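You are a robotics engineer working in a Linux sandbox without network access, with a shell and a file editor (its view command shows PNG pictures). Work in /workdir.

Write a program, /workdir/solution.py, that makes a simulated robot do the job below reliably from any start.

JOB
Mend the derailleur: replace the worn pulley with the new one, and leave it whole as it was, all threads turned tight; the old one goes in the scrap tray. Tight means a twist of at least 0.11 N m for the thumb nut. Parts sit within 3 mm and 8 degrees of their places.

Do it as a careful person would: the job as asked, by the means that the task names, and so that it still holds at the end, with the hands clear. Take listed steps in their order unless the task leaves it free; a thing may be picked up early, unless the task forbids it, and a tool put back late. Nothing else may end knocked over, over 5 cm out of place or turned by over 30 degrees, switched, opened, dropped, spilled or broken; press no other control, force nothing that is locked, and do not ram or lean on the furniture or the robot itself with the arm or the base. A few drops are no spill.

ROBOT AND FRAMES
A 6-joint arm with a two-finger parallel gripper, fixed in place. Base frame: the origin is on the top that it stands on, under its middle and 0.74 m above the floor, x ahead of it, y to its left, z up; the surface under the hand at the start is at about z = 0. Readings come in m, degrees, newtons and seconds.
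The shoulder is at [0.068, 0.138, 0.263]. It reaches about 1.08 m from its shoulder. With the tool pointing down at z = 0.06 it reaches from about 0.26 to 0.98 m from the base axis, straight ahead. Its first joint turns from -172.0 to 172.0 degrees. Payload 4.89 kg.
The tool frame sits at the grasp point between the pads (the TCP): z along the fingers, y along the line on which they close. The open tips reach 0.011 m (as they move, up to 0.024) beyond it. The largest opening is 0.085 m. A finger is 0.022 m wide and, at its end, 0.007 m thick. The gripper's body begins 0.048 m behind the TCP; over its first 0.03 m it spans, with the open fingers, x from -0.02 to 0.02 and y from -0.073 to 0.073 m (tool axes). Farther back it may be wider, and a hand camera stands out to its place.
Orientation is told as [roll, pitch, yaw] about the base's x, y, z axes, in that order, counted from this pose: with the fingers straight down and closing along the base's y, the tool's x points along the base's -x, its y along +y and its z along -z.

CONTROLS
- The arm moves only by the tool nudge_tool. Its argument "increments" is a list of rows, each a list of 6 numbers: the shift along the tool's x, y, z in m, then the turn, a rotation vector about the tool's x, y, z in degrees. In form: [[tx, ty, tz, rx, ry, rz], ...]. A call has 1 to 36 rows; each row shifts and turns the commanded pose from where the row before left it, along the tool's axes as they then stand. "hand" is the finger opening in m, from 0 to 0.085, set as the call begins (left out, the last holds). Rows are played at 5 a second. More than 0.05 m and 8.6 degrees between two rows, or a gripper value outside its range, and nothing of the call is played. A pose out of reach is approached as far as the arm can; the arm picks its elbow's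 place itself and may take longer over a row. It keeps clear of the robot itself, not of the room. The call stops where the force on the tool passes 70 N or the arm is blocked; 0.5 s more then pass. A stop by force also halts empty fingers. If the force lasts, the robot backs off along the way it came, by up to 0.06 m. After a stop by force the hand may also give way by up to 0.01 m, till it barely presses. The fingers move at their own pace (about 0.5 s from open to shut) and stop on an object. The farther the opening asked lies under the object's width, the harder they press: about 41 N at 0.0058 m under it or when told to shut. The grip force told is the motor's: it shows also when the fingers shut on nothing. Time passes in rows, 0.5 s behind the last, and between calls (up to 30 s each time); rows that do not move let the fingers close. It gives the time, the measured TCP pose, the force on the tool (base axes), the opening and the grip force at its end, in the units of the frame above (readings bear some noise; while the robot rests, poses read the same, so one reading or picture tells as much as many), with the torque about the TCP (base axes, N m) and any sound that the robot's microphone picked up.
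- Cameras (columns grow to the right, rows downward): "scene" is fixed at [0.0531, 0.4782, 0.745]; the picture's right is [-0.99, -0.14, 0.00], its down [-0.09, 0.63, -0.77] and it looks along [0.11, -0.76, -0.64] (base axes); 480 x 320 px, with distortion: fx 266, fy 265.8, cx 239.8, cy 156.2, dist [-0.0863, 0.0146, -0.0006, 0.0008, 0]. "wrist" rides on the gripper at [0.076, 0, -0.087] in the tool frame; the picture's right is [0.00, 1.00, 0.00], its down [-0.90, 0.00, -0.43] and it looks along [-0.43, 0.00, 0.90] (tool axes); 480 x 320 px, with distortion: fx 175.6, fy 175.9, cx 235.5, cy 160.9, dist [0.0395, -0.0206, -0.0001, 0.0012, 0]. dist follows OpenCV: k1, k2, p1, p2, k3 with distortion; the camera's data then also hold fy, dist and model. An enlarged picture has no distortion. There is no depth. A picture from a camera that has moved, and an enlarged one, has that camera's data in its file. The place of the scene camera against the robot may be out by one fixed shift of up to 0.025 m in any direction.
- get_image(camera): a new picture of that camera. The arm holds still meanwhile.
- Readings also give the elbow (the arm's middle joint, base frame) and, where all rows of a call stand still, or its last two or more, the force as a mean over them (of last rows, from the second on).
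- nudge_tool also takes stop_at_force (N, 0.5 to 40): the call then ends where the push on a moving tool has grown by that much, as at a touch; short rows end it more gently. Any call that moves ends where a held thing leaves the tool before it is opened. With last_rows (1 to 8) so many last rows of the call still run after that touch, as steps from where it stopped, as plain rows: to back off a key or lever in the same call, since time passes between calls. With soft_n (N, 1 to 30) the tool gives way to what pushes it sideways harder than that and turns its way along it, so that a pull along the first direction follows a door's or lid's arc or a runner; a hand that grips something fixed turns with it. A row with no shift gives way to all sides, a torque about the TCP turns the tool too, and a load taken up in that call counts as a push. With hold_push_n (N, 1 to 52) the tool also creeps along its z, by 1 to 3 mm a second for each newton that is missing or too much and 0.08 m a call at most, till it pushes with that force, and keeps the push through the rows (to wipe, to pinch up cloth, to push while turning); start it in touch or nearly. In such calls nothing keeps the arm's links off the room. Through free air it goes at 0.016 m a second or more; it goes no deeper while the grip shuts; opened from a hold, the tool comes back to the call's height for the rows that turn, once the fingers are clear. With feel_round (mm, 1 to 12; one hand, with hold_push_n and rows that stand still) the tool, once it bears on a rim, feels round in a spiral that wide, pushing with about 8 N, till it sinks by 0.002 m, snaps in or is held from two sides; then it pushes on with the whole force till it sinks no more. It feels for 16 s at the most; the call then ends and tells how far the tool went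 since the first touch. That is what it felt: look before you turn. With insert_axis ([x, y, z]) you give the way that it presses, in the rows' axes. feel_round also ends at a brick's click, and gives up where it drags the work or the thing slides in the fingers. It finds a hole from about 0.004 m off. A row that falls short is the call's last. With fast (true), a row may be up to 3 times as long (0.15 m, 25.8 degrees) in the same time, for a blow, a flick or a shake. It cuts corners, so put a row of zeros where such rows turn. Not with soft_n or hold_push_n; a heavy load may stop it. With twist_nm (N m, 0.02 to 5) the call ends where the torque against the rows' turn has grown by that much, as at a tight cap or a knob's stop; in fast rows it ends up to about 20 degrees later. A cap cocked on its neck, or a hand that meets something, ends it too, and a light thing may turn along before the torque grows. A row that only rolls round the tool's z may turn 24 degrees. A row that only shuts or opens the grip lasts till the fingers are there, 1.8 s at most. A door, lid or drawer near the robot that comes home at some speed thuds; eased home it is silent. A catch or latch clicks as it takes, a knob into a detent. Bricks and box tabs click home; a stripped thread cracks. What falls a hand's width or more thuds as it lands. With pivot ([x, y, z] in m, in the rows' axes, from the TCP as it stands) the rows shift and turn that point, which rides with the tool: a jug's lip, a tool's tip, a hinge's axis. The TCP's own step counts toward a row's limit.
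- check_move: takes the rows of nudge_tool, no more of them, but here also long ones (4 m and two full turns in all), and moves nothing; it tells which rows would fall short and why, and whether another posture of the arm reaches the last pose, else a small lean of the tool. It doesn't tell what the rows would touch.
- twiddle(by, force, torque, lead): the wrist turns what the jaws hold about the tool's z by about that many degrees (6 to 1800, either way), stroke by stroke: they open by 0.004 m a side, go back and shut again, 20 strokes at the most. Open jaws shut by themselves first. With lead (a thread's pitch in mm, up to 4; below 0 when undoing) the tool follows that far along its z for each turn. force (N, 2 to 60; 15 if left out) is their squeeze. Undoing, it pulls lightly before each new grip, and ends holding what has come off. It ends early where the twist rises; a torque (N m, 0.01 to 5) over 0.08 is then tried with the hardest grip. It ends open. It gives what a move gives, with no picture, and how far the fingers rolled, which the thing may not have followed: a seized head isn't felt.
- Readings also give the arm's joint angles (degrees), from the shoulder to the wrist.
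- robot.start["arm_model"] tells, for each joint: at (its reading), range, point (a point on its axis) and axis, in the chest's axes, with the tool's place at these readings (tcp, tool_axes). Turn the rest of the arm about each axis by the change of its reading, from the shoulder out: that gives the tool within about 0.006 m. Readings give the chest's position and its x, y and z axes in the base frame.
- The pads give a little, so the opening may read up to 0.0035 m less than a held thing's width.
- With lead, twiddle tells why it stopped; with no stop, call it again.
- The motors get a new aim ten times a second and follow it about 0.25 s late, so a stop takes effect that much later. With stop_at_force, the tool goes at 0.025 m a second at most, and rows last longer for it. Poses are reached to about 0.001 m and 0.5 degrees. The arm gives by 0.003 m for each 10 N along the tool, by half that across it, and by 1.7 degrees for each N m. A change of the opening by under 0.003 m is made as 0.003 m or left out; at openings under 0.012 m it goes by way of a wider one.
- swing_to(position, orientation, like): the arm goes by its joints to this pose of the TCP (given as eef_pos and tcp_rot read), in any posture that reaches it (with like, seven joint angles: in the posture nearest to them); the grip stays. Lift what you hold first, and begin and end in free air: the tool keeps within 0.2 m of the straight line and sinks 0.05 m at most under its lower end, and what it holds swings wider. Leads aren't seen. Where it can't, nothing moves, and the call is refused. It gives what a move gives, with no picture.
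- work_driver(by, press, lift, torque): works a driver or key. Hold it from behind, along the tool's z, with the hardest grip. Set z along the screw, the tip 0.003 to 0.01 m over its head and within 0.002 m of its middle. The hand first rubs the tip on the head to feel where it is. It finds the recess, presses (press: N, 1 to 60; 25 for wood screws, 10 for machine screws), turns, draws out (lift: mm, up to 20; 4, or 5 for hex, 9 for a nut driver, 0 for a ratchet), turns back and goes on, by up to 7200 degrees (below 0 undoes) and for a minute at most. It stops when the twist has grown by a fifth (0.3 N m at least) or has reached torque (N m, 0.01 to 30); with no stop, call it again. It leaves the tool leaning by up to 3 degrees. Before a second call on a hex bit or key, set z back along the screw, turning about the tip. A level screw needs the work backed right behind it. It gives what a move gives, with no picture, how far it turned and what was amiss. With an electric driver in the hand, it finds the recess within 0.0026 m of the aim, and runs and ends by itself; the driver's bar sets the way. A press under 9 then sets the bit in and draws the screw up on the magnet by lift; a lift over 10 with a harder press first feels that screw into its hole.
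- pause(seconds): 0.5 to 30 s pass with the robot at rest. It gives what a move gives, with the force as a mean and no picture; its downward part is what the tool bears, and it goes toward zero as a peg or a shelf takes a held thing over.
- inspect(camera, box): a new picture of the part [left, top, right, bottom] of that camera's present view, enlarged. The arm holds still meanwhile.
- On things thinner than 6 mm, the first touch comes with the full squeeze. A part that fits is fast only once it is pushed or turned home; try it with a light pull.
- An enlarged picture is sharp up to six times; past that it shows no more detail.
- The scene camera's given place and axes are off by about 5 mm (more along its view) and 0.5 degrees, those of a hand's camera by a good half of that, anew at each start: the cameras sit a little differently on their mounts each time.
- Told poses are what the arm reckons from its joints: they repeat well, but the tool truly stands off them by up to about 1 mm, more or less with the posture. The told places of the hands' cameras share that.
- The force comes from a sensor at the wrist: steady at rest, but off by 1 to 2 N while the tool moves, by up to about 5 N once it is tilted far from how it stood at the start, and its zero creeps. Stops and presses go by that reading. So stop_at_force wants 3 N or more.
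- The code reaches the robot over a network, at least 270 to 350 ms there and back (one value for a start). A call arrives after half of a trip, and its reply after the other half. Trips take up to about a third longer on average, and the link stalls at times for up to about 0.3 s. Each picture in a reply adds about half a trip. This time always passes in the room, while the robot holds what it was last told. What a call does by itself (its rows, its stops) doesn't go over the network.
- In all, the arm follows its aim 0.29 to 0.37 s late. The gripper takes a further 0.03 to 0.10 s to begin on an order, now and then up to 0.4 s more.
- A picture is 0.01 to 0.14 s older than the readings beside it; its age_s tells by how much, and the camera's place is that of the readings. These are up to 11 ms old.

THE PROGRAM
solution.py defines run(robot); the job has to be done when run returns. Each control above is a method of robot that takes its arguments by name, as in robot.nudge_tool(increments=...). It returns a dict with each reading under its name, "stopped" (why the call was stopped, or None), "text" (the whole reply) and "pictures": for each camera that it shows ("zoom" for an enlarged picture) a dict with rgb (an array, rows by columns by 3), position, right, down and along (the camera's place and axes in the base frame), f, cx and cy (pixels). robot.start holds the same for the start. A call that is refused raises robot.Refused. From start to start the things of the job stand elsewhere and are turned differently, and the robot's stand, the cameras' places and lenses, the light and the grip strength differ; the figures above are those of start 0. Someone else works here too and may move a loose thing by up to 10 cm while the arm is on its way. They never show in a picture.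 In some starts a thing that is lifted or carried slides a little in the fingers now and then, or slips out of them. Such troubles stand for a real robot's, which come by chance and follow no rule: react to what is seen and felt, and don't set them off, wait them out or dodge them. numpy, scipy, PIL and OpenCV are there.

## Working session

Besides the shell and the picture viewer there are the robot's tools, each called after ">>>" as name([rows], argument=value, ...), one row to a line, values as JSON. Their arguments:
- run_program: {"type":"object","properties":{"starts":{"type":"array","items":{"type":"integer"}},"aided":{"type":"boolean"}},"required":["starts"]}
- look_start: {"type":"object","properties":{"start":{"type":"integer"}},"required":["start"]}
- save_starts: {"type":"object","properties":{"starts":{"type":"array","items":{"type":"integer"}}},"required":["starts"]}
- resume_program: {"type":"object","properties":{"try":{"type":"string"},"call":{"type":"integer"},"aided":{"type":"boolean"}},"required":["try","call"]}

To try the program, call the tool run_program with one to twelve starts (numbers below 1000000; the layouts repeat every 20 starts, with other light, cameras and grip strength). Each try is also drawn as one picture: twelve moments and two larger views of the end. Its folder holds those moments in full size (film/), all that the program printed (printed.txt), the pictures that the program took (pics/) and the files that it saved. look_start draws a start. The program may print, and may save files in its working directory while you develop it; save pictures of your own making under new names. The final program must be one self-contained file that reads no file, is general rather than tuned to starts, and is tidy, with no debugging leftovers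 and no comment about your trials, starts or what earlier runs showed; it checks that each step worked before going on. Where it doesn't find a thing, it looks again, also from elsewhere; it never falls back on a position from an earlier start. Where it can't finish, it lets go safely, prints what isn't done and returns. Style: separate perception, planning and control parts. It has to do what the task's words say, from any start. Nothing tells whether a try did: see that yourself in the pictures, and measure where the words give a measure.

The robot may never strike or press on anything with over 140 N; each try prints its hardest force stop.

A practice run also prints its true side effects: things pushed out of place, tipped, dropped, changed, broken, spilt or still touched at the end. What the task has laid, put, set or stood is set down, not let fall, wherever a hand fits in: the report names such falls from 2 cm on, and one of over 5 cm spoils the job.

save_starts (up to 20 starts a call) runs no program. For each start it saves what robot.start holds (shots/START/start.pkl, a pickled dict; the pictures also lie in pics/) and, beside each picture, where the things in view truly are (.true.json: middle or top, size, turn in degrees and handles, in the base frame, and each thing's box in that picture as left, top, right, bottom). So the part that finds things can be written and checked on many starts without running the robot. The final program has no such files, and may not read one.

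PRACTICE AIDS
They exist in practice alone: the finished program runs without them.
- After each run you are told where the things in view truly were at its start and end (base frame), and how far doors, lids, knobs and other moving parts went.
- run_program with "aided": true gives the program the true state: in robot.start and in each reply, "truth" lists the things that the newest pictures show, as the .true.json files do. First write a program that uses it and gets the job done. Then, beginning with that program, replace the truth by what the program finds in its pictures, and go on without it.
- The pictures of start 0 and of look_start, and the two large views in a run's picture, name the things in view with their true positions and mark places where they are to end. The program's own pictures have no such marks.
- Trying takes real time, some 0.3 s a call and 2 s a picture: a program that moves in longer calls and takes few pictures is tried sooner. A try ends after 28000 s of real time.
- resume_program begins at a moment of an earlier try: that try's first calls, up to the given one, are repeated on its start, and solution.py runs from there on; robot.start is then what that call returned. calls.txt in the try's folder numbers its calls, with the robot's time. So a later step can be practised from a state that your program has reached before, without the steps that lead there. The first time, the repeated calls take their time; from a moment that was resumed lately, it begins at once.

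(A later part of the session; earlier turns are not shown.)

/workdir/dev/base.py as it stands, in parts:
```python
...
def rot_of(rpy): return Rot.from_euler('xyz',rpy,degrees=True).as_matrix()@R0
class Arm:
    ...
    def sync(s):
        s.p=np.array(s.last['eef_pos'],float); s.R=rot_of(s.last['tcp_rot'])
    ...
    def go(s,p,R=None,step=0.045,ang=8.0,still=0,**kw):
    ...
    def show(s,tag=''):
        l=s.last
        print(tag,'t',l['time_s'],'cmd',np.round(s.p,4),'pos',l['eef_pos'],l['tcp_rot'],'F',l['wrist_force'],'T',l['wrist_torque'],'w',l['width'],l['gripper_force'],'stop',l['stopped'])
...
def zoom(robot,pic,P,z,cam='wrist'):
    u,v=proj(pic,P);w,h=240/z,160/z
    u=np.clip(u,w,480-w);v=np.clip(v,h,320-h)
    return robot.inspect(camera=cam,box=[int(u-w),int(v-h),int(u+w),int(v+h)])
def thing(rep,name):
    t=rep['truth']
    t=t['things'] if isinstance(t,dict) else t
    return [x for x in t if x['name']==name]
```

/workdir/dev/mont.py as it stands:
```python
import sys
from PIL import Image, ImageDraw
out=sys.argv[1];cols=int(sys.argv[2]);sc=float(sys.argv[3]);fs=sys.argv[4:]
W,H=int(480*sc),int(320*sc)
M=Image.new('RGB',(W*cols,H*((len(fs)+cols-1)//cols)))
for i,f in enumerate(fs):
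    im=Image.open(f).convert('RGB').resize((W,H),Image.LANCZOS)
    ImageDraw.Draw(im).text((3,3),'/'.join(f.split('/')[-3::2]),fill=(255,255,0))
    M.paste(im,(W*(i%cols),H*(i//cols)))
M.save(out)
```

>>> run_program(starts=[9], aided=true)

```text
start 9: the program ran to its end; ended at 77 s after 21 calls; force stops 0; side effects: none; picture: runs/003_start9/film.png
truly, at the start (base frame, m): upper pulley middle [0.336, -0.09, 0.038], turned 180.0 degrees; new pulley middle [0.428, 0.002, 0.005], turned 154.0 degrees; cage plate middle [0.37, -0.09, 0.049], turned 180.0 degrees; thumb nut middle [0.404, -0.09, 0.052], turned 180.0 degrees; thumb nut middle [0.336, -0.09, 0.052], turned 180.0 degrees; worn pulley middle [0.404, -0.09, 0.038], turned 180.0 degrees; scrap tray top [0.575, -0.099, 0.004], turned 44.0 degrees; scrap tray middle [0.575, -0.099, 0.014], turned 44.0 degrees; leaflet middle [0.337, -0.39, 0.133], turned -176.0 degrees
truly, at the end (base frame, m): upper pulley middle [0.336, -0.09, 0.038], turned 179.0 degrees; new pulley middle [0.428, 0.002, 0.005], turned 154.0 degrees; cage plate middle [0.37, -0.09, 0.049], turned -180.0 degrees; thumb nut middle [0.404, -0.09, 0.053], turned 74.0 degrees; thumb nut middle [0.336, -0.09, 0.052], turned 180.0 degrees; worn pulley middle [0.404, -0.09, 0.038], turned -180.0 degrees; scrap tray top [0.575, -0.099, 0.004], turned 44.0 degrees; scrap tray middle [0.575, -0.099, 0.014], turned 44.0 degrees; leaflet middle [0.337, -0.39, 0.133], turned -176.0 degrees
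0.012], 'yaw': -111.0, 'tilt': 0, 'foot_top_z': [0.046, 0.058]}, {'name': 'thumb nut', 'centre': [0.336, -0.09, 0.052], 'size': [0.022, 0.022, 0.012], 'yaw': 180.0, 'tilt': 0, 'foot_top_z': [0.046, 0.058]}]
[{'name': 'thumb nut', 'centre': [0.404, -0.09, 0.052], 'size': [0.022, 0.022, 0.012], 'yaw': -111.0, 'tilt': 0, 'foot_top_z': [0.046, 0.058]}, {'name': 'thumb nut', 'centre': [0.336, -0.09, 0.052], 'size': [0.022, 0.022, 0.012], 'yaw': 180.0, 'tilt': 0, 'foot_top_z': [0.046, 0.058]}]
time_s: 58.2
eef_pos: [0.4043, -0.0899, 0.0801]
tcp_rot: [0.1, -1.5, 81.5]
wrist_force: [-0.2, -0.1, -0.2]
mean force: [-0.22, -0.12, -0.12]
wrist_torque: [0.03, -0.05, -0.01]
width: 0.0324
gripper_force: 0.1
joint angles: [-37.7, 9.8, 0.0, 146.3, 155.3, 88.7, -119.2]
elbow: [0.1211, -0.0391, 0.6821]
chest position: [0.0, 0.0001, 0.2631]
chest axes: [[1.0, 0.0, 0.0], [0.0, 1.0, 0.0], [0.0, 0.0, 1.0]]
fingers rolled: -90.0
strokes: 3
[{'name': 'thumb nut', 'centre': [0.404, -0.09, 0.053], 'size': [0.022, 0.022, 0.012], 'yaw': -17.0, 'tilt': 0, 'foot_top_z': [0.047, 0.059]}, {'name': 'thumb nut', 'centre': [0.336, -0.09, 0.052], 'size': [0.022, 0.022, 0.012], 'yaw': 180.0, 'tilt': 0, 'foot_top_z': [0.046, 0.058]}]
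[{'name': 'thumb nut', 'centre': [0.404, -0.09, 0.053], 'size': [0.022, 0.022, 0.012], 'yaw': -17.0, 'tilt': 0, 'foot_top_z': [0.047, 0.059]}, {'name': 'thumb nut', 'centre': [0.336, -0.09, 0.052], 'size': [0.022, 0.022, 0.012], 'yaw': 180.0, 'tilt': 0, 'foot_top_z': [0.046, 0.058]}]
time_s: 76.6
eef_pos: [0.4042, -0.09, 0.0799]
tcp_rot: [-0.9, -1.2, 111.4]
wrist_force: [-0.6, 0.4, 0.3]
mean force: [0.01, 0.36, 0.3]
wrist_torque: [-0.07, -0.08, -0.03]
width: 0.0328
gripper_force: 0.1
joint angles: [-37.8, 9.8, 0.0, 146.6, 155.8, 88.6, -149.2]
elbow: [0.1211, -0.0391, 0.6821]
chest position: [0.0, 0.0001, 0.2631]
chest axes: [[1.0, 0.0, 0.0], [0.0, 1.0, 0.0], [0.0, 0.0, 1.0]]
fingers rolled: -90.0
strokes: 2
[{'name': 'thumb nut', 'centre': [0.404, -0.09, 0.053], 'size': [0.022, 0.022, 0.012], 'yaw': 74.0, 'tilt': 0, 'foot_top_z': [0.047, 0.059]}, {'name': 'thumb nut', 'centre': [0.336, -0.09, 0.052], 'size': [0.022, 0.022, 0.012], 'yaw': 180.0, 'tilt': 0, 'foot_top_z': [0.046, 0.058]}]
[{'name': 'thumb nut', 'centre': [0.404, -0.09, 0.053], 'size': [0.022, 0.022, 0.012], 'yaw': 74.0, 'tilt': 0, 'foot_top_z': [0.047, 0.059]}, {'name': 'thumb nut', 'centre': [0.336, -0.09, 0.052], 'size': [0.022, 0.022, 0.012], 'yaw': 180.0, 'tilt': 0, 'foot_top_z': [0.046, 0.058]}]
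```

```bash
cd /workdir; P=runs/003_start9; grep -v "^\[{" $P/printed.txt | head -30; cat $P/calls.txt | tr '\n' ';'; ls $P/pics/*.png; python3 dev/mont.py pics/m1.png 3 1.2 $(ls $P/pics/*zoom.png)
```

```text
 t 3.3 cmd [ 0.34 -0.12  0.33] pos [0.3395, -0.1196, 0.33] [0.2, 0.0, -90.1] F [0.2, 0.0, 0.1] T [0.03, 0.01, -0.02] w 0.0853 0.0 stop None
 t 5.3 cmd [ 0.34 -0.1   0.3 ] pos [0.3399, -0.0999, 0.2997] [0.0, -35.0, -90.2] F [-0.2, 0.2, 1.8] T [0.11, -0.04, 0.01] w 0.0853 0.0 stop None
 t 10.9 cmd [ 0.404 -0.09   0.2  ] pos [0.4038, -0.0901, 0.2001] [0.0, -0.2, -0.1] F [-0.3, 0.0, -0.1] T [0.01, -0.06, 0.01] w 0.0346 0.0 stop None
 t 12.6 cmd [ 0.404 -0.09   0.095] pos [0.4035, -0.0906, 0.0946] [-0.1, 0.0, -0.2] F [-0.2, -0.2, 0.2] T [0.03, -0.04, -0.01] w 0.0346 0.1 stop None
 t 15.5 cmd [ 0.404 -0.09   0.074] pos [0.4032, -0.0904, 0.0738] [-0.2, 0.0, -0.2] F [0.3, 0.1, 0.6] T [-0.01, 0.05, 0.0] w 0.0346 0.2 stop None
 t 18.6 cmd [ 0.404 -0.09   0.074] pos [0.4035, -0.0895, 0.0738] [0.0, 0.1, -0.1] F [-1.6, 2.7, 1.4] T [-0.06, 0.02, 0.02] w 0.0216 22.0 stop None
time_s: 34.3
eef_pos: [0.4043, -0.089, 0.074]
tcp_rot: [0.1, -0.8, 46.9]
wrist_force: [-0.5, -0.3, -0.2]
mean force: [0.23, 0.07, -0.06]
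wrist_torque: [0.04, -0.08, -0.01]
width: 0.0335
gripper_force: 0.1
joint angles: [-37.2, 11.2, 0.0, 147.0, 158.1, 89.2, -84.2]
elbow: [0.1299, -0.0438, 0.68]
chest position: [0.0, 0.0001, 0.2631]
chest axes: [[1.0, 0.0, 0.0], [0.0, 1.0, 0.0], [0.0, 0.0, 1.0]]
fingers rolled: -75.0
strokes: 2
stopped: the twist at the wrist rose to the torque asked for
time_s: 58.2
eef_pos: [0.4043, -0.0899, 0.0801]
tcp_rot: [0.1, -1.5, 81.5]
wrist_force: [-0.2, -0.1, -0.2]
mean force: [-0.22, -0.12, -0.12]
wrist_torque: [0.03, -0.05, -0.01]
width: 0.0324
gripper_force: 0.1
joint angles: [-37.7, 9.8, 0.0, 146.3, 155.3, 88.7, -119.2]
1 3.3 s nudge_tool;2 5.3 s nudge_tool;3 5.8 s get_image;4 6.3 s inspect;5 6.7 s inspect;6 7.2 s inspect;7 10.9 s nudge_tool;8 12.6 s nudge_tool;9 12.9 s get_image;10 13.5 s inspect;11 15.5 s nudge_tool;12 15.9 s get_image;13 16.4 s inspect;14 18.6 s nudge_tool;15 18.9 s inspect;16 34.3 s twiddle;17 34.7 s inspect;18 58.2 s twiddle;19 58.5 s inspect;20 76.6 s twiddle;21 77.0 s inspect;runs/003_start9/pics/000_scene.png
runs/003_start9/pics/000_wrist.png
runs/003_start9/pics/004_wrist.png
runs/003_start9/pics/005_zoom.png
runs/003_start9/pics/006_zoom.png
runs/003_start9/pics/007_zoom.png
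runs/003_start9/pics/011_wrist.png
runs/003_start9/pics/012_zoom.png
runs/003_start9/pics/014_wrist.png
runs/003_start9/pics/015_zoom.png
runs/003_start9/pics/018_zoom.png
runs/003_start9/pics/021_zoom.png
runs/003_start9/pics/024_zoom.png
runs/003_start9/pics/027_zoom.png
```

View /workdir/pics/m1.png

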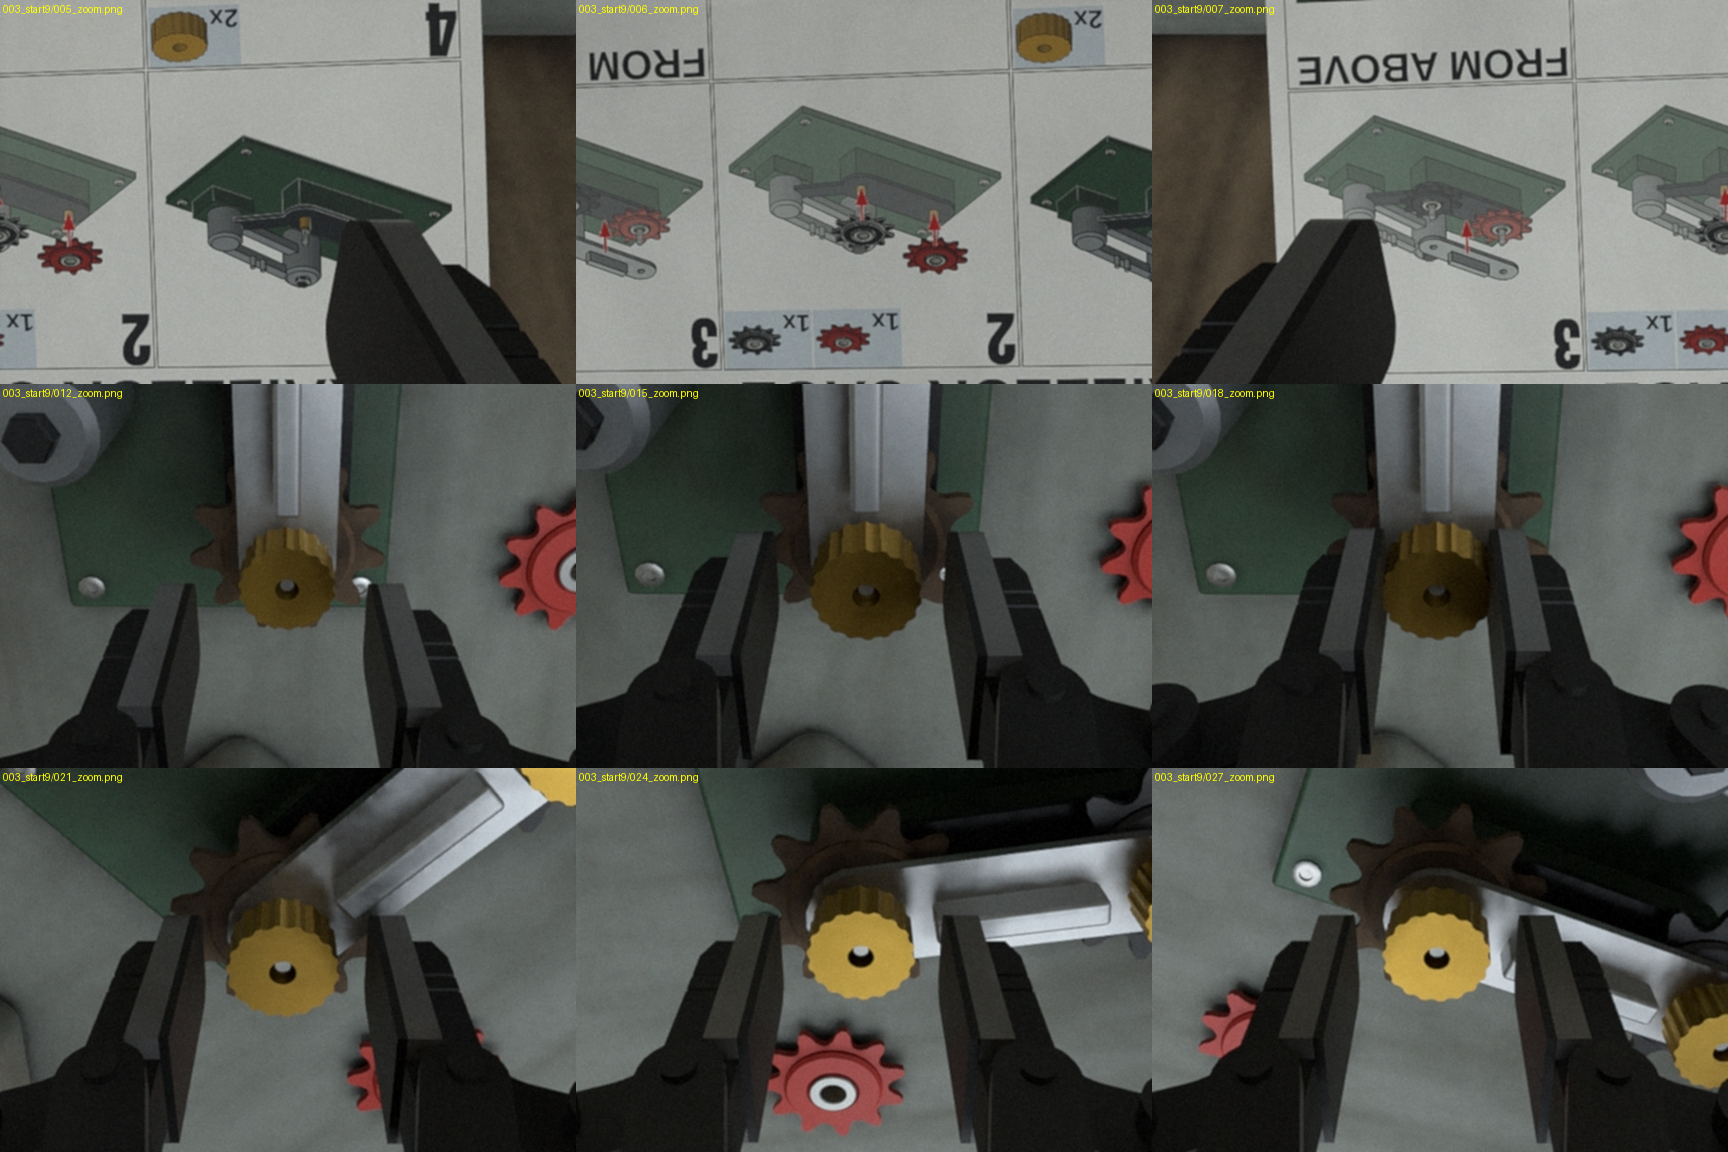

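```bash
cd /workdir; cat >> dev/base.py <<'EOF'
def tr(rep,name):
    return [(x['centre'],x['yaw'],x['tilt']) for x in thing(rep,name) if 'centre' in x]
def roll(a,deg,dz=0.,step=24,still=0,**kw):
    n=max(1,int(np.ceil(abs(deg)/step)))
    a.last=a.r.nudge_tool(increments=[[0,0,-dz/n,0,0,-deg/n]]*n+[[0]*6]*still,**kw)
    a.R=Rot.from_euler('z',deg,degrees=True).as_matrix()@a.R;a.p=a.p+[0,0,dz]
    if a.last['stopped']: a.sync()
    return a.last
def grip(a,w,n=1):
    a.last=a.r.nudge_tool(increments=[[0]*6]*n,hand=w);return a.last
EOF
cat dev/base.py > solution.py; cat >> solution.py <<'EOF'
def run(robot):
    a=Arm(robot)
    R=rot_of([0,0,-30])
    a.go([0.404,-0.09,0.15],R,hand=0.031);a.show()
    a.go([0.404,-0.09,0.0735],R,step=0.02);a.show()
    pic=robot.get_image(camera='wrist')['pictures']['wrist']
    grip(a,0.0);a.show('grip')
    for i in range(8):
        roll(a,2,still=2);a.show();print(a.last.get('mean force'),tr(a.last,'thumb nut')[0])
    roll(a,44,still=2);a.show();print(tr(a.last,'thumb nut')[0])
    grip(a,0.031);a.show('open')
    a.go([0.404,-0.09,0.0805]);
    roll(a,-120);a.show()
    for i in range(16):
        grip(a,0.017);a.show('grip')
        roll(a,180);a.show('turned');print(tr(a.last,'thumb nut')[0])
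        a.go(a.p+[0,0,0.001],still=2);a.show('pull');print(tr(a.last,'thumb nut')[0])
        a.go(a.p-[0,0,0.001])
        if i%2: zoom(robot,pic,[0.404,-0.09,0.058],4)
        grip(a,0.031)
        roll(a,-180);print(tr(a.last,'thumb nut')[0])
EOF
```

```text
(no output)
```

>>> run_program(starts=[9], aided=true)

```text
start 9: the program ran to its end; ended at 211 s after 120 calls; force stops 0; side effects: none; picture: runs/004_start9/film.png
truly, at the start (base frame, m): upper pulley middle [0.336, -0.09, 0.038], turned 180.0 degrees; new pulley middle [0.428, 0.002, 0.005], turned 154.0 degrees; cage plate middle [0.37, -0.09, 0.049], turned 180.0 degrees; thumb nut middle [0.404, -0.09, 0.052], turned 180.0 degrees; thumb nut middle [0.336, -0.09, 0.052], turned 180.0 degrees; worn pulley middle [0.404, -0.09, 0.038], turned 180.0 degrees; scrap tray top [0.575, -0.099, 0.004], turned 44.0 degrees; scrap tray middle [0.575, -0.099, 0.014], turned 44.0 degrees; leaflet middle [0.337, -0.39, 0.133], turned -176.0 degrees
truly, at the end (base frame, m): upper pulley middle [0.336, -0.09, 0.038], turned 180.0 degrees; new pulley middle [0.428, 0.002, 0.005], turned 154.0 degrees; cage plate middle [0.37, -0.09, 0.049], turned 180.0 degrees; thumb nut middle [0.404, -0.09, 0.054], turned -77.0 degrees; worn pulley middle [0.404, -0.09, 0.038], turned 180.0 degrees; scrap tray top [0.575, -0.099, 0.004], turned 44.0 degrees; scrap tray middle [0.575, -0.099, 0.014], turned 44.0 degrees; leaflet middle [0.337, -0.39, 0.133], turned -176.0 degrees
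06, -0.03, -0.02] w 0.0169 0.1 stop None
([0.404, -0.09, 0.054], -175.0, 0)
([0.404, -0.09, 0.054], -175.0, 0)
grip t 166.3 cmd [ 0.4042 -0.09    0.0837] pos [0.4035, -0.0908, 0.084] [-0.1, 0.4, 147.5] F [-0.3, 0.7, 0.6] T [-0.07, -0.01, -0.01] w 0.0173 0.1 stop None
turned t 169.1 cmd [ 0.4042 -0.09    0.0837] pos [0.4038, -0.0908, 0.0841] [0.3, -0.1, -32.3] F [0.1, 0.1, 0.1] T [-0.01, 0.03, -0.02] w 0.0169 0.0 stop None
([0.404, -0.09, 0.054], -157.0, 0)
pull t 170.7 cmd [ 0.4042 -0.09    0.0847] pos [0.4039, -0.0908, 0.0848] [0.2, -0.2, -32.4] F [-0.4, 0.3, -0.2] T [-0.05, -0.04, 0.01] w 0.0169 0.1 stop None
([0.404, -0.09, 0.054], -157.0, 0)
([0.404, -0.09, 0.054], -157.0, 0)
grip t 177.4 cmd [ 0.4042 -0.09    0.0837] pos [0.4039, -0.0907, 0.0841] [-0.1, 0.2, 147.5] F [-0.4, 0.3, 1.0] T [-0.02, -0.07, -0.02] w 0.0173 0.3 stop None
turned t 180.0 cmd [ 0.4042 -0.09    0.0837] pos [0.4039, -0.0903, 0.0842] [0.0, -0.2, -32.5] F [0.1, 0.2, 0.5] T [-0.04, 0.01, -0.01] w 0.0173 0.1 stop None
([0.404, -0.09, 0.054], -134.0, 0)
pull t 181.7 cmd [ 0.4042 -0.09    0.0847] pos [0.4038, -0.0904, 0.0851] [0.0, -0.1, -32.5] F [0.0, 0.3, 0.1] T [-0.06, 0.0, -0.01] w 0.0169 0.0 stop None
([0.404, -0.09, 0.054], -134.0, 0)
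([0.404, -0.09, 0.054], -134.0, 0)
grip t 189.6 cmd [ 0.4042 -0.09    0.0837] pos [0.404, -0.0909, 0.0842] [-0.3, 0.4, 147.5] F [-0.4, -0.8, 1.8] T [0.0, -0.09, -0.03] w 0.0169 0.1 stop None
turned t 192.2 cmd [ 0.4042 -0.09    0.0837] pos [0.4044, -0.0907, 0.0843] [0.2, -0.1, -32.6] F [0.1, 0.4, 0.1] T [-0.06, -0.01, -0.02] w 0.0173 0.1 stop None
([0.404, -0.09, 0.054], -101.0, 0)
pull t 193.9 cmd [ 0.4042 -0.09    0.0847] pos [0.4044, -0.0907, 0.0843] [0.2, -0.1, -32.6] F [-0.4, 0.7, 0.1] T [-0.1, -0.05, -0.02] w 0.0173 0.1 stop None
([0.404, -0.09, 0.054], -101.0, 0)
([0.404, -0.09, 0.054], -101.0, 0)
grip t 200.8 cmd [ 0.4042 -0.09    0.0837] pos [0.4041, -0.0906, 0.0843] [-0.3, 0.4, 147.4] F [0.0, -0.1, 1.7] T [-0.01, 0.02, -0.02] w 0.0166 0.0 stop stopped in row 1: the held thing left the tool; the commanded pose is now the measured one
turned t 203.4 cmd [ 0.4042 -0.09    0.0837] pos [0.4041, -0.0904, 0.0845] [0.1, -0.2, -32.6] F [0.2, 0.2, 0.2] T [-0.05, 0.04, -0.02] w 0.0169 0.0 stop None
([0.404, -0.09, 0.054], -77.0, 0)
pull t 205.1 cmd [ 0.4042 -0.09    0.0847] pos [0.404, -0.0902, 0.0855] [0.1, -0.2, -32.6] F [-0.1, 0.1, 0.1] T [-0.01, 0.0, -0.01] w 0.0169 0.0 stop None
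([0.404, -0.09, 0.054], -77.0, 0)
([0.404, -0.09, 0.054], -77.0, 0)
```

```bash
cd /workdir; P=runs/004_start9; head -66 $P/printed.txt | sed 's/cmd \[[^]]*\]//; s/, the commanded.*//' | cut -c1-170
```

```text
 t 1.9  pos [0.4035, -0.0896, 0.1502] [0.0, -0.3, -30.0] F [0.1, 0.1, 0.2] T [0.0, 0.0, -0.02] w 0.0313 0.0 stop None
 t 3.7  pos [0.4041, -0.0899, 0.0735] [-0.1, -0.1, -29.9] F [-0.2, 0.3, -0.4] T [-0.02, -0.04, 0.0] w 0.0313 0.0 stop None
grip t 6.0  pos [0.4045, -0.0895, 0.0736] [0.1, -0.1, -29.9] F [1.2, 2.0, -0.1] T [0.07, -0.08, 0.0] w 0.0216 38.9 stop None
 t 7.6  pos [0.4043, -0.0894, 0.0736] [0.1, 0.0, -28.2] F [3.3, 1.9, 0.2] T [0.14, -0.09, -0.14] w 0.0216 39.0 stop None
[2.85, 2.1, 0.28] ([0.404, -0.09, 0.052], -180.0, 0)
 t 9.2  pos [0.4039, -0.0896, 0.0737] [0.2, -0.1, -26.4] F [2.5, 2.4, 0.5] T [0.03, -0.05, -0.14] w 0.0216 38.7 stop None
[2.66, 2.32, 0.35] ([0.404, -0.09, 0.052], -180.0, 0)
 t 10.9  pos [0.4042, -0.0897, 0.0737] [0.2, -0.1, -24.4] F [0.3, 0.5, 0.3] T [0.01, -0.03, -0.18] w 0.0216 39.2 stop None
[0.08, 1.28, 0.34] ([0.404, -0.09, 0.052], -180.0, 0)
 t 12.6  pos [0.4042, -0.0897, 0.0737] [0.1, 0.2, -22.5] F [-0.1, 0.2, 0.5] T [0.12, -0.09, -0.18] w 0.0216 38.6 stop None
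[0.56, 0.73, 0.29] ([0.404, -0.09, 0.052], -179.0, 0)
 t 14.2  pos [0.4042, -0.0898, 0.0737] [0.3, 0.1, -20.2] F [1.1, 4.2, 0.4] T [0.08, -0.17, -0.21] w 0.0216 38.9 stop None
[1.53, 4.32, 0.3] ([0.404, -0.09, 0.052], -177.0, 0)
 t 15.8  pos [0.4041, -0.0897, 0.0737] [0.1, -0.3, -18.4] F [3.1, 1.6, 0.2] T [0.12, -0.06, -0.18] w 0.0216 39.2 stop None
[2.95, 1.95, 0.32] ([0.404, -0.09, 0.052], -176.0, 0)
 t 17.5  pos [0.4041, -0.0897, 0.0737] [0.0, -0.1, -16.3] F [2.1, 4.4, 0.6] T [0.08, -0.11, -0.15] w 0.0216 38.4 stop None
[1.76, 3.44, 0.45] ([0.404, -0.09, 0.052], -174.0, 0)
 t 19.1  pos [0.4041, -0.0897, 0.0737] [0.0, -0.1, -14.2] F [3.6, 2.1, 0.0] T [0.03, -0.04, -0.18] w 0.0216 38.6 stop None
[2.34, 1.51, -0.1] ([0.404, -0.09, 0.052], -172.0, 0)
 t 20.8  pos [0.4041, -0.0898, 0.0738] [0.0, -0.2, 30.1] F [0.2, -0.7, 0.2] T [0.05, 0.01, -0.03] w 0.0216 38.9 stop None
([0.404, -0.09, 0.052], -128.0, 0)
open t 22.3  pos [0.4041, -0.0898, 0.0737] [0.0, -0.2, 30.1] F [-0.2, -0.3, 0.3] T [0.05, -0.01, -0.01] w 0.0317 0.1 stop None
 t 25.5  pos [0.4039, -0.0899, 0.0807] [-0.2, -0.1, -89.9] F [-0.5, 0.1, -0.5] T [0.0, -0.09, -0.02] w 0.0317 0.1 stop None
grip t 27.3  pos [0.4047, -0.09, 0.0825] [0.0, -0.2, -89.9] F [-0.3, 0.9, 5.5] T [0.02, -0.01, -0.01] w 0.0173 0.2 stop None
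turned t 30.0  pos [0.4052, -0.0895, 0.0827] [0.0, -0.2, 89.9] F [1.0, 3.4, 6.7] T [0.04, 0.02, -0.04] w 0.0176 0.3 stop None
([0.404, -0.09, 0.053], 49.0, 0)
pull t 31.6  pos [0.405, -0.0897, 0.0828] [-0.1, -0.1, 90.0] F [0.8, 1.4, 3.8] T [0.05, -0.05, -0.02] w 0.0173 0.1 stop None
([0.404, -0.09, 0.053], 49.0, 0)
([0.404, -0.09, 0.053], 49.0, 0)
grip t 39.5  pos [0.4046, -0.0903, 0.0827] [0.2, -0.1, -90.1] F [2.4, 0.2, 5.3] T [-0.05, -0.03, -0.01] w 0.0176 0.9 stop None
turned t 42.2  pos [0.4047, -0.0898, 0.0832] [-0.1, -0.2, 89.8] F [0.4, 2.7, 6.7] T [0.07, -0.08, -0.05] w 0.0176 0.6 stop None
([0.404, -0.09, 0.053], -135.0, 0)
pull t 43.8  pos [0.4046, -0.0898, 0.0832] [-0.1, -0.1, 89.9] F [0.7, 2.5, 6.4] T [0.06, -0.06, -0.04] w 0.0176 0.5 stop None
([0.404, -0.09, 0.053], -135.0, 0)
([0.404, -0.09, 0.053], -135.0, 0)
grip t 52.0  pos [0.4045, -0.0903, 0.0806] [0.0, 0.0, -90.0] F [-0.1, 0.2, 0.3] T [-0.04, -0.05, -0.02] w 0.0216 25.8 stop None
turned t 54.6  pos [0.4045, -0.0888, 0.081] [-0.2, -0.2, 89.9] F [1.3, 4.2, 1.6] T [0.13, 0.06, -0.02] w 0.0216 25.8 stop None
([0.404, -0.09, 0.054], 45.0, 0)
pull t 56.3  pos [0.4045, -0.0889, 0.081] [0.0, -0.3, 90.4] F [2.0, 3.7, 0.3] T [0.13, -0.2, -0.03] w 0.0216 25.9 stop None
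([0.404, -0.09, 0.054], 45.0, 0)
([0.404, -0.09, 0.054], 45.0, 0)
grip t 64.0  pos [0.4044, -0.0902, 0.0835] [-0.1, -0.1, -89.9] F [0.0, -0.4, 1.9] T [0.03, -0.02, -0.03] w 0.0155 3.4 stop None
turned t 65.5  pos [0.4042, -0.09, 0.0837] [0.1, -0.2, -84.4] F [-0.2, -0.2, 2.8] T [0.03, 0.01, -0.03] w 0.0169 0.0 stop stopped in row 1: the held thing left the tool; 
([0.404, -0.09, 0.054], 51.0, 0)
pull t 67.1  pos [0.4044, -0.0903, 0.0848] [0.1, -0.2, -84.4] F [0.1, 0.3, -0.1] T [-0.02, 0.01, -0.01] w 0.0169 0.0 stop None
([0.404, -0.09, 0.054], 51.0, 0)
([0.404, -0.09, 0.054], 51.0, 0)
grip t 74.0  pos [0.4034, -0.0906, 0.0837] [0.0, 0.1, 147.6] F [-0.3, 0.1, 0.9] T [0.01, -0.06, -0.03] w 0.0169 0.1 stop None
turned t 76.7  pos [0.404, -0.0912, 0.0839] [0.1, -0.2, -32.3] F [0.1, 0.6, -0.1] T [-0.1, 0.01, 0.0] w 0.0169 0.0 stop None
([0.404, -0.09, 0.054], 67.0, 0)
pull t 78.3  pos [0.4038, -0.0907, 0.0847] [0.1, -0.2, -32.3] F [0.2, 0.2, -0.1] T [-0.03, 0.03, -0.01] w 0.0169 0.0 stop None
([0.404, -0.09, 0.054], 67.0, 0)
([0.404, -0.09, 0.054], 67.0, 0)
grip t 85.0  pos [0.4034, -0.0906, 0.0837] [-0.1, 0.3, 147.5] F [-0.4, 0.5, 1.5] T [-0.06, -0.04, -0.02] w 0.0169 0.0 stop None
turned t 87.9  pos [0.4036, -0.0904, 0.0838] [0.0, -0.2, -32.1] F [-0.1, 0.2, 0.0] T [-0.04, -0.02, -0.03] w 0.0169 0.0 stop None
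([0.404, -0.09, 0.054], 84.0, 0)
pull t 89.6  pos [0.4038, -0.0907, 0.0846] [0.0, -0.2, -32.1] F [-0.3, 0.2, 0.1] T [-0.03, -0.05, -0.03] w 0.0169 0.1 stop None
([0.404, -0.09, 0.054], 84.0, 0)
([0.404, -0.09, 0.054], 84.0, 0)
grip t 96.7  pos [0.4037, -0.0905, 0.0838] [-0.2, 0.3, 147.6] F [-0.7, 0.2, 1.7] T [-0.05, -0.06, -0.03] w 0.0169 0.1 stop stopped in row 1: the held thing left the tool;
turned t 99.4  pos [0.4038, -0.0901, 0.0839] [0.2, -0.2, -32.4] F [-0.4, -0.2, 0.3] T [0.03, -0.07, -0.03] w 0.0169 0.0 stop None
([0.404, -0.09, 0.054], 103.0, 0)
pull t 101.2  pos [0.4038, -0.0905, 0.0849] [0.2, -0.3, -32.4] F [0.0, 0.0, -0.2] T [0.0, 0.01, -0.04] w 0.0169 0.2 stop None
([0.404, -0.09, 0.054], 103.0, 0)
([0.404, -0.09, 0.054], 103.0, 0)
grip t 107.8  pos [0.4038, -0.0903, 0.0837] [-0.1, 0.3, 147.6] F [0.2, -0.1, 1.2] T [0.03, 0.02, -0.02] w 0.0169 0.5 stop None
```

```bash
cd /workdir; cat >> dev/base.py <<'EOF'
def sh(a,tag,name='thumb nut',i=0):
    l=a.last;t=tr(l,name)
    print(tag,l['time_s'],l['eef_pos'],l['tcp_rot'],'F',l.get('mean force',l['wrist_force']),'Tz',l['wrist_torque'][2],'w',l['width'],l['gripper_force'],(l['stopped'] or '')[:60],t[i] if i is not None and len(t)>i else t,l.get('sound',''))
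def stroke(a,deg,dz,hand,lead=1,still=0,**kw):
    n=max(1,int(np.ceil(abs(deg)/24)))
    a.last=a.r.nudge_tool(increments=[[0]*6]*lead+[[0,0,-dz/n,0,0,-deg/n]]*n+[[0]*6]*still,hand=hand,**kw)
    a.R=Rot.from_euler('z',deg,degrees=True).as_matrix()@a.R;a.p=a.p+[0,0,dz]
    if a.last['stopped']: a.sync()
    return a.last
EOF
cat dev/base.py > solution.py; cat >> solution.py <<'EOF'
def run(robot):
    a=Arm(robot)
    R=rot_of([0,0,-30])
    a.go([0.404,-0.09,0.15],R,hand=0.029);a.show()
    a.go([0.404,-0.09,0.0735],R,step=0.02);a.show()
    pic=robot.get_image(camera='wrist')['pictures']['wrist']
    for i in range(40):
        stroke(a,60,0.0006,0.016,still=2);sh(a,'turn%d'%i)
        if i%6==5: zoom(robot,pic,[0.404,-0.09,0.058],4)
        stroke(a,-60,-0.0004,0.029);sh(a,'   back')
EOF
```

```text
(no output)
```

>>> run_program(starts=[9], aided=true)

```text
start 9: the program ran to its end; ended at 203 s after 89 calls; force stops 0; side effects: none; picture: runs/005_start9/film.png
truly, at the start (base frame, m): upper pulley middle [0.336, -0.09, 0.038], turned 180.0 degrees; new pulley middle [0.428, 0.002, 0.005], turned 154.0 degrees; cage plate middle [0.37, -0.09, 0.049], turned 180.0 degrees; thumb nut middle [0.404, -0.09, 0.052], turned 180.0 degrees; thumb nut middle [0.336, -0.09, 0.052], turned 180.0 degrees; worn pulley middle [0.404, -0.09, 0.038], turned 180.0 degrees; scrap tray top [0.575, -0.099, 0.004], turned 44.0 degrees; scrap tray middle [0.575, -0.099, 0.014], turned 44.0 degrees; leaflet middle [0.337, -0.39, 0.133], turned -176.0 degrees
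truly, at the end (base frame, m): upper pulley middle [0.336, -0.09, 0.038], turned 180.0 degrees; new pulley middle [0.428, 0.002, 0.005], turned 154.0 degrees; cage plate middle [0.37, -0.09, 0.049], turned 180.0 degrees; thumb nut middle [0.404, -0.09, 0.057], turned -47.0 degrees; thumb nut middle [0.336, -0.09, 0.052], turned 180.0 degrees; worn pulley middle [0.404, -0.09, 0.038], turned 180.0 degrees; scrap tray top [0.575, -0.099, 0.004], turned 44.0 degrees; scrap tray middle [0.575, -0.099, 0.014], turned 44.0 degrees; leaflet middle [0.337, -0.39, 0.133], turned -176.0 degrees
1, -0.3] Tz -0.03 w 0.0288 0.0  ([0.404, -0.09, 0.056], -134.0, 0) 
turn31 164.2 [0.4038, -0.0904, 0.0864] [0.1, 0.0, 29.9] F [-0.34, 0.59, 0.6] Tz -0.02 w 0.0158 0.1  ([0.404, -0.09, 0.056], -128.0, 0) 
   back 166.3 [0.4036, -0.0902, 0.0851] [0.1, 0.1, -30.1] F [-0.6, 0.4, 0.0] Tz -0.01 w 0.0288 0.0  ([0.404, -0.09, 0.056], -128.0, 0) 
turn32 168.7 [0.4045, -0.0905, 0.0866] [0.2, -0.1, 30.2] F [-0.08, 0.72, 3.38] Tz -0.03 w 0.0158 0.4  ([0.404, -0.09, 0.057], -90.0, 0) 
   back 170.7 [0.4042, -0.0904, 0.0857] [0.2, 0.0, -29.9] F [-0.4, 0.4, 0.1] Tz -0.02 w 0.0288 0.0  ([0.404, -0.09, 0.057], -90.0, 0) 
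turn33 173.1 [0.4034, -0.0901, 0.0869] [0.2, -0.1, 29.8] F [-0.12, 0.18, 0.48] Tz -0.02 w 0.0158 0.1  ([0.404, -0.09, 0.057], -70.0, 0) 
   back 175.2 [0.4035, -0.09, 0.0857] [0.1, 0.0, -30.0] F [-0.2, 0.1, 0.3] Tz -0.02 w 0.0288 0.0  ([0.404, -0.09, 0.057], -70.0, 0) 
turn34 177.6 [0.404, -0.0899, 0.0869] [0.2, 0.0, 29.9] F [-0.16, 0.22, 0.19] Tz -0.01 w 0.0158 0.0  ([0.404, -0.09, 0.057], -55.0, 0) 
   back 179.9 [0.4039, -0.0899, 0.0867] [0.1, 0.1, -30.2] F [-0.3, 0.3, -0.1] Tz -0.02 w 0.0288 0.1  ([0.404, -0.09, 0.057], -55.0, 0) 
turn35 182.3 [0.4039, -0.0899, 0.0869] [0.2, 0.0, 30.0] F [0.02, 0.22, 0.13] Tz -0.02 w 0.0158 0.0  ([0.404, -0.09, 0.057], -53.0, 0) 
   back 185.1 [0.4038, -0.0899, 0.0868] [0.1, 0.1, -30.3] F [0.1, 0.2, -0.1] Tz -0.01 w 0.0288 0.0  ([0.404, -0.09, 0.057], -53.0, 0) 
turn36 187.5 [0.4037, -0.0899, 0.0869] [0.1, 0.0, 29.8] F [-0.16, 0.26, 0.04] Tz -0.03 w 0.0158 0.0  ([0.404, -0.09, 0.057], -47.0, 0) 
   back 189.6 [0.4037, -0.0899, 0.0868] [0.1, 0.1, -30.1] F [-0.1, 0.4, 0.1] Tz -0.03 w 0.0288 0.0  ([0.404, -0.09, 0.057], -47.0, 0) 
turn37 192.0 [0.4039, -0.0901, 0.0879] [0.1, 0.0, 30.0] F [-0.25, 0.23, -0.3] Tz -0.03 w 0.0158 0.1  ([0.404, -0.09, 0.057], -47.0, 0) 
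   back 194.0 [0.4038, -0.09, 0.0879] [0.1, 0.0, -30.2] F [-0.1, 0.5, -0.3] Tz -0.03 w 0.0292 0.1  ([0.404, -0.09, 0.057], -47.0, 0) 
turn38 196.5 [0.4039, -0.09, 0.0878] [0.1, -0.1, 29.9] F [-0.15, 0.23, -0.04] Tz -0.02 w 0.0158 0.0  ([0.404, -0.09, 0.057], -47.0, 0) 
   back 198.5 [0.4038, -0.09, 0.0877] [0.1, 0.0, -30.0] F [-0.2, 0.0, -0.3] Tz -0.03 w 0.0292 0.1  ([0.404, -0.09, 0.057], -47.0, 0) 
turn39 201.0 [0.4039, -0.09, 0.0883] [0.1, -0.1, 29.7] F [-0.2, 0.04, 0.09] Tz -0.03 w 0.0158 0.0  ([0.404, -0.09, 0.057], -47.0, 0) 
   back 203.1 [0.4039, -0.09, 0.0882] [0.1, 0.0, -29.9] F [0.2, 0.1, 0.2] Tz -0.03 w 0.0292 0.0  ([0.404, -0.09, 0.057], -47.0, 0)
```

```bash
cd /workdir; P=runs/005_start9; grep turn $P/printed.txt | head -32| cut -c1-170;  python3 dev/mont.py pics/m1.png 3 1 $(ls $P/pics/*zoom.png)
```

```text
turn0 6.8 [0.4041, -0.0896, 0.0738] [0.1, 0.0, 30.1] F [-0.12, 0.27, 0.73] Tz 0.0 w 0.0216 33.9  ([0.404, -0.09, 0.052], -128.0, 0) 
turn1 12.1 [0.4043, -0.0896, 0.0738] [0.1, 0.0, 30.1] F [0.47, -0.51, -0.87] Tz 0.0 w 0.0216 37.3  ([0.404, -0.09, 0.053], -68.0, 0) 
turn2 16.6 [0.4044, -0.0896, 0.0755] [0.2, -0.2, 30.0] F [2.94, 1.54, -0.2] Tz -0.04 w 0.0216 37.9  ([0.404, -0.09, 0.053], -8.0, 0) 
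turn3 21.0 [0.4042, -0.0896, 0.0757] [-0.1, -0.1, 29.8] F [-0.08, -0.58, -0.09] Tz -0.04 w 0.0216 33.8  ([0.404, -0.09, 0.053], 51.0, 0) 
turn4 26.6 [0.4044, -0.0895, 0.0752] [-0.1, -0.3, 30.0] F [3.1, 1.58, 0.12] Tz -0.03 w 0.0216 37.4  ([0.404, -0.09, 0.053], 111.0, 0) 
turn5 31.9 [0.4044, -0.0895, 0.0753] [0.0, 0.0, 29.8] F [-0.05, -0.2, -0.11] Tz -0.01 w 0.0216 37.2  ([0.404, -0.09, 0.053], 171.0, 0) 
turn6 37.6 [0.4041, -0.0897, 0.0767] [0.1, -0.1, 30.0] F [-0.25, -0.3, 0.73] Tz -0.02 w 0.0216 34.3  ([0.404, -0.09, 0.053], -129.0, 0) 
turn7 43.0 [0.4041, -0.0898, 0.0759] [0.1, -0.1, 30.2] F [0.36, -0.18, 0.01] Tz -0.01 w 0.0216 38.0  ([0.404, -0.09, 0.053], -69.0, 0) 
turn8 47.4 [0.4044, -0.0897, 0.0771] [0.2, 0.0, 30.0] F [0.11, -0.66, -0.11] Tz -0.01 w 0.0216 37.6  ([0.404, -0.09, 0.054], -9.0, 0) 
turn9 53.1 [0.4044, -0.0896, 0.0765] [0.1, -0.2, 29.9] F [3.59, 1.46, 0.22] Tz -0.06 w 0.0216 33.9  ([0.404, -0.09, 0.054], 51.0, 0) 
turn10 58.9 [0.4041, -0.09, 0.0766] [0.2, 0.0, 30.0] F [0.15, 0.24, -0.54] Tz 0.01 w 0.0216 37.3  ([0.404, -0.09, 0.054], 110.0, 0) 
turn11 63.4 [0.4046, -0.0898, 0.0781] [0.3, -0.3, 30.2] F [3.5, 1.97, 0.08] Tz -0.04 w 0.0216 37.7  ([0.404, -0.09, 0.054], 170.0, 0) 
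turn12 68.9 [0.4044, -0.0898, 0.0782] [0.0, 0.0, 30.0] F [0.76, -0.31, 0.05] Tz -0.03 w 0.0216 33.5  ([0.404, -0.09, 0.054], -130.0, 0) 
turn13 73.4 [0.4042, -0.0895, 0.0788] [0.0, -0.1, 30.1] F [0.37, -0.36, 0.0] Tz -0.02 w 0.0216 37.8  ([0.404, -0.09, 0.054], -70.0, 0) 
turn14 79.0 [0.4043, -0.0897, 0.0779] [0.0, -0.2, 30.2] F [3.68, 1.41, -0.05] Tz -0.04 w 0.0216 37.4  ([0.404, -0.09, 0.054], -10.0, 0) 
turn15 84.9 [0.4042, -0.0898, 0.078] [0.1, 0.0, 29.9] F [0.36, 0.42, -0.71] Tz -0.01 w 0.0216 34.1  ([0.404, -0.09, 0.054], 50.0, 0) 
turn16 90.5 [0.4043, -0.0896, 0.0785] [0.2, -0.3, 29.9] F [2.94, 2.18, 0.05] Tz -0.03 w 0.0216 30.1  ([0.404, -0.09, 0.055], 110.0, 0) 
turn17 95.9 [0.4041, -0.0897, 0.0787] [0.1, -0.1, 30.0] F [0.25, 0.25, -0.64] Tz -0.02 w 0.0216 37.8  ([0.404, -0.09, 0.055], 170.0, 0) 
turn18 100.9 [0.4043, -0.0897, 0.0805] [0.2, -0.3, 30.2] F [2.94, 2.07, -0.07] Tz -0.06 w 0.0216 33.4  ([0.404, -0.09, 0.055], -130.0, 0) 
turn19 105.5 [0.404, -0.0898, 0.0806] [0.1, -0.1, 30.2] F [0.19, -0.28, -0.07] Tz -0.02 w 0.0216 30.3  ([0.404, -0.09, 0.055], -70.0, 0) 
turn20 110.0 [0.4042, -0.0897, 0.0809] [0.1, -0.2, 30.0] F [3.68, 1.67, 0.13] Tz -0.05 w 0.0216 37.2  ([0.404, -0.09, 0.055], -11.0, 0) 
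turn21 115.5 [0.4042, -0.0895, 0.0814] [0.1, 0.1, 30.0] F [-0.27, 0.15, 0.91] Tz -0.02 w 0.0216 33.5  ([0.404, -0.09, 0.055], 50.0, 0) 
turn22 121.0 [0.4042, -0.0896, 0.0802] [0.1, 0.0, 29.8] F [0.2, -0.22, -0.09] Tz 0.0 w 0.0216 30.1  ([0.404, -0.09, 0.055], 109.0, 0) 
turn23 125.5 [0.4042, -0.0897, 0.0816] [0.2, -0.2, 29.9] F [0.58, 0.11, -0.09] Tz -0.05 w 0.0216 37.4  ([0.404, -0.09, 0.056], 169.0, 0) 
turn24 130.4 [0.4041, -0.0897, 0.0819] [0.1, 0.1, 29.9] F [0.34, 0.17, 0.14] Tz 0.0 w 0.0216 33.9  ([0.404, -0.09, 0.056], -131.0, 0) 
turn25 134.9 [0.4043, -0.0897, 0.0822] [0.2, -0.3, 29.9] F [4.03, 1.75, -0.19] Tz -0.03 w 0.0216 30.2  ([0.404, -0.09, 0.056], -71.0, 0) 
turn26 139.8 [0.4042, -0.0897, 0.0823] [0.0, 0.0, 30.0] F [0.22, 0.02, -0.08] Tz -0.03 w 0.0216 37.3  ([0.404, -0.09, 0.056], -12.0, 0) 
turn27 144.2 [0.4044, -0.0896, 0.0825] [0.1, -0.3, 29.9] F [4.05, 1.42, -0.03] Tz -0.04 w 0.0216 33.8  ([0.404, -0.09, 0.056], 48.0, 0) 
turn28 148.7 [0.4038, -0.0897, 0.0828] [0.2, -0.1, 29.9] F [-0.42, 0.73, 0.17] Tz -0.03 w 0.0216 33.8  ([0.404, -0.09, 0.056], 108.0, 0) 
turn29 153.1 [0.4043, -0.0898, 0.0832] [0.3, -0.2, 29.8] F [3.73, 2.16, 0.1] Tz -0.04 w 0.0216 37.5  ([0.404, -0.09, 0.056], 167.0, 0) 
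turn30 158.9 [0.404, -0.0904, 0.0864] [0.2, 0.1, 29.9] F [0.51, 2.3, 5.36] Tz -0.01 w 0.0158 0.0 stopped in row 6: the held thing left the tool; the commande ([0.404, -0.
turn31 164.2 [0.4038, -0.0904, 0.0864] [0.1, 0.0, 29.9] F [-0.34, 0.59, 0.6] Tz -0.02 w 0.0158 0.1  ([0.404, -0.09, 0.056], -128.0, 0) 
```

View /workdir/pics/m1.png

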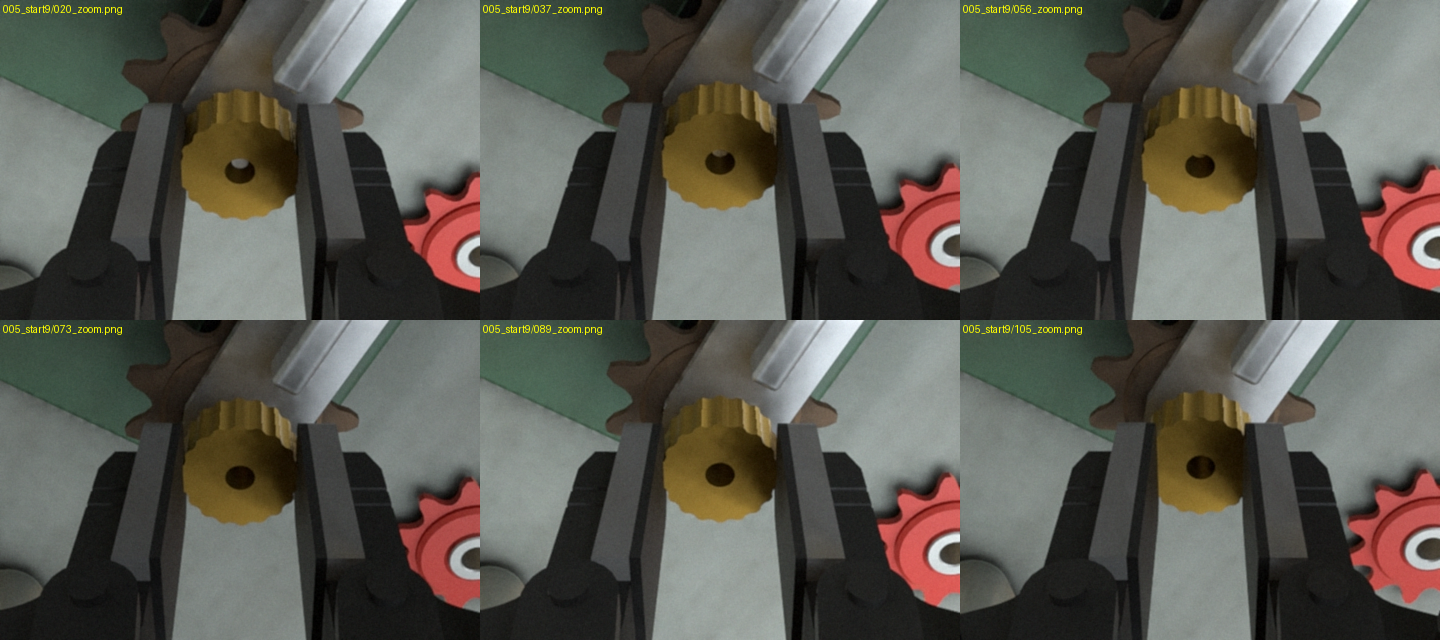

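```bash
cd /workdir; cat dev/base.py > solution.py; cat >> solution.py <<'EOF'
def run(robot):
    a=Arm(robot)
    R=rot_of([0,0,-30])
    a.go([0.404,-0.09,0.15],R,hand=0.029);a.show()
    a.go([0.404,-0.09,0.0725],R,step=0.02);a.show()
    pic=robot.get_image(camera='wrist')['pictures']['wrist']
    for i in range(60):
        stroke(a,60,0.000133,0.016,still=0)
        if i>=28:
            sh(a,'turn%d'%i)
            a.go(a.p+[0,0,0.002],still=2);sh(a,'   pull')
            if a.last['mean force'][2]>-2: break
            a.go(a.p-[0,0,0.002])
        stroke(a,-60,0,0.029)
    zoom(robot,pic,[0.404,-0.09,0.06],4)
    a.go(a.p+[0,0,0.004],still=2);sh(a,'   pull')
    a.go(a.p+[0,0,0.02],still=2);sh(a,'   pull')
    zoom(robot,pic,[0.404,-0.09,0.06],3)
    a.go([0.404,-0.09,0.10],rot_of([0,0,-90]))
    a.go([0.404,-0.12,0.10],rot_of([0,0,-90]))
    pic=robot.get_image(camera='wrist')['pictures']['wrist']
    zoom(robot,pic,[0.404,-0.09,0.05],6)
    a.go([0.404,-0.11,0.12],rot_of([0,-30,-90]))
    a.go([0.404,-0.09,0.09],rot_of([0,-30,-90]))
    pic=robot.get_image(camera='wrist')['pictures']['wrist']
    zoom(robot,pic,[0.404,-0.09,0.05],6)
EOF
```

```text
(no output)
```

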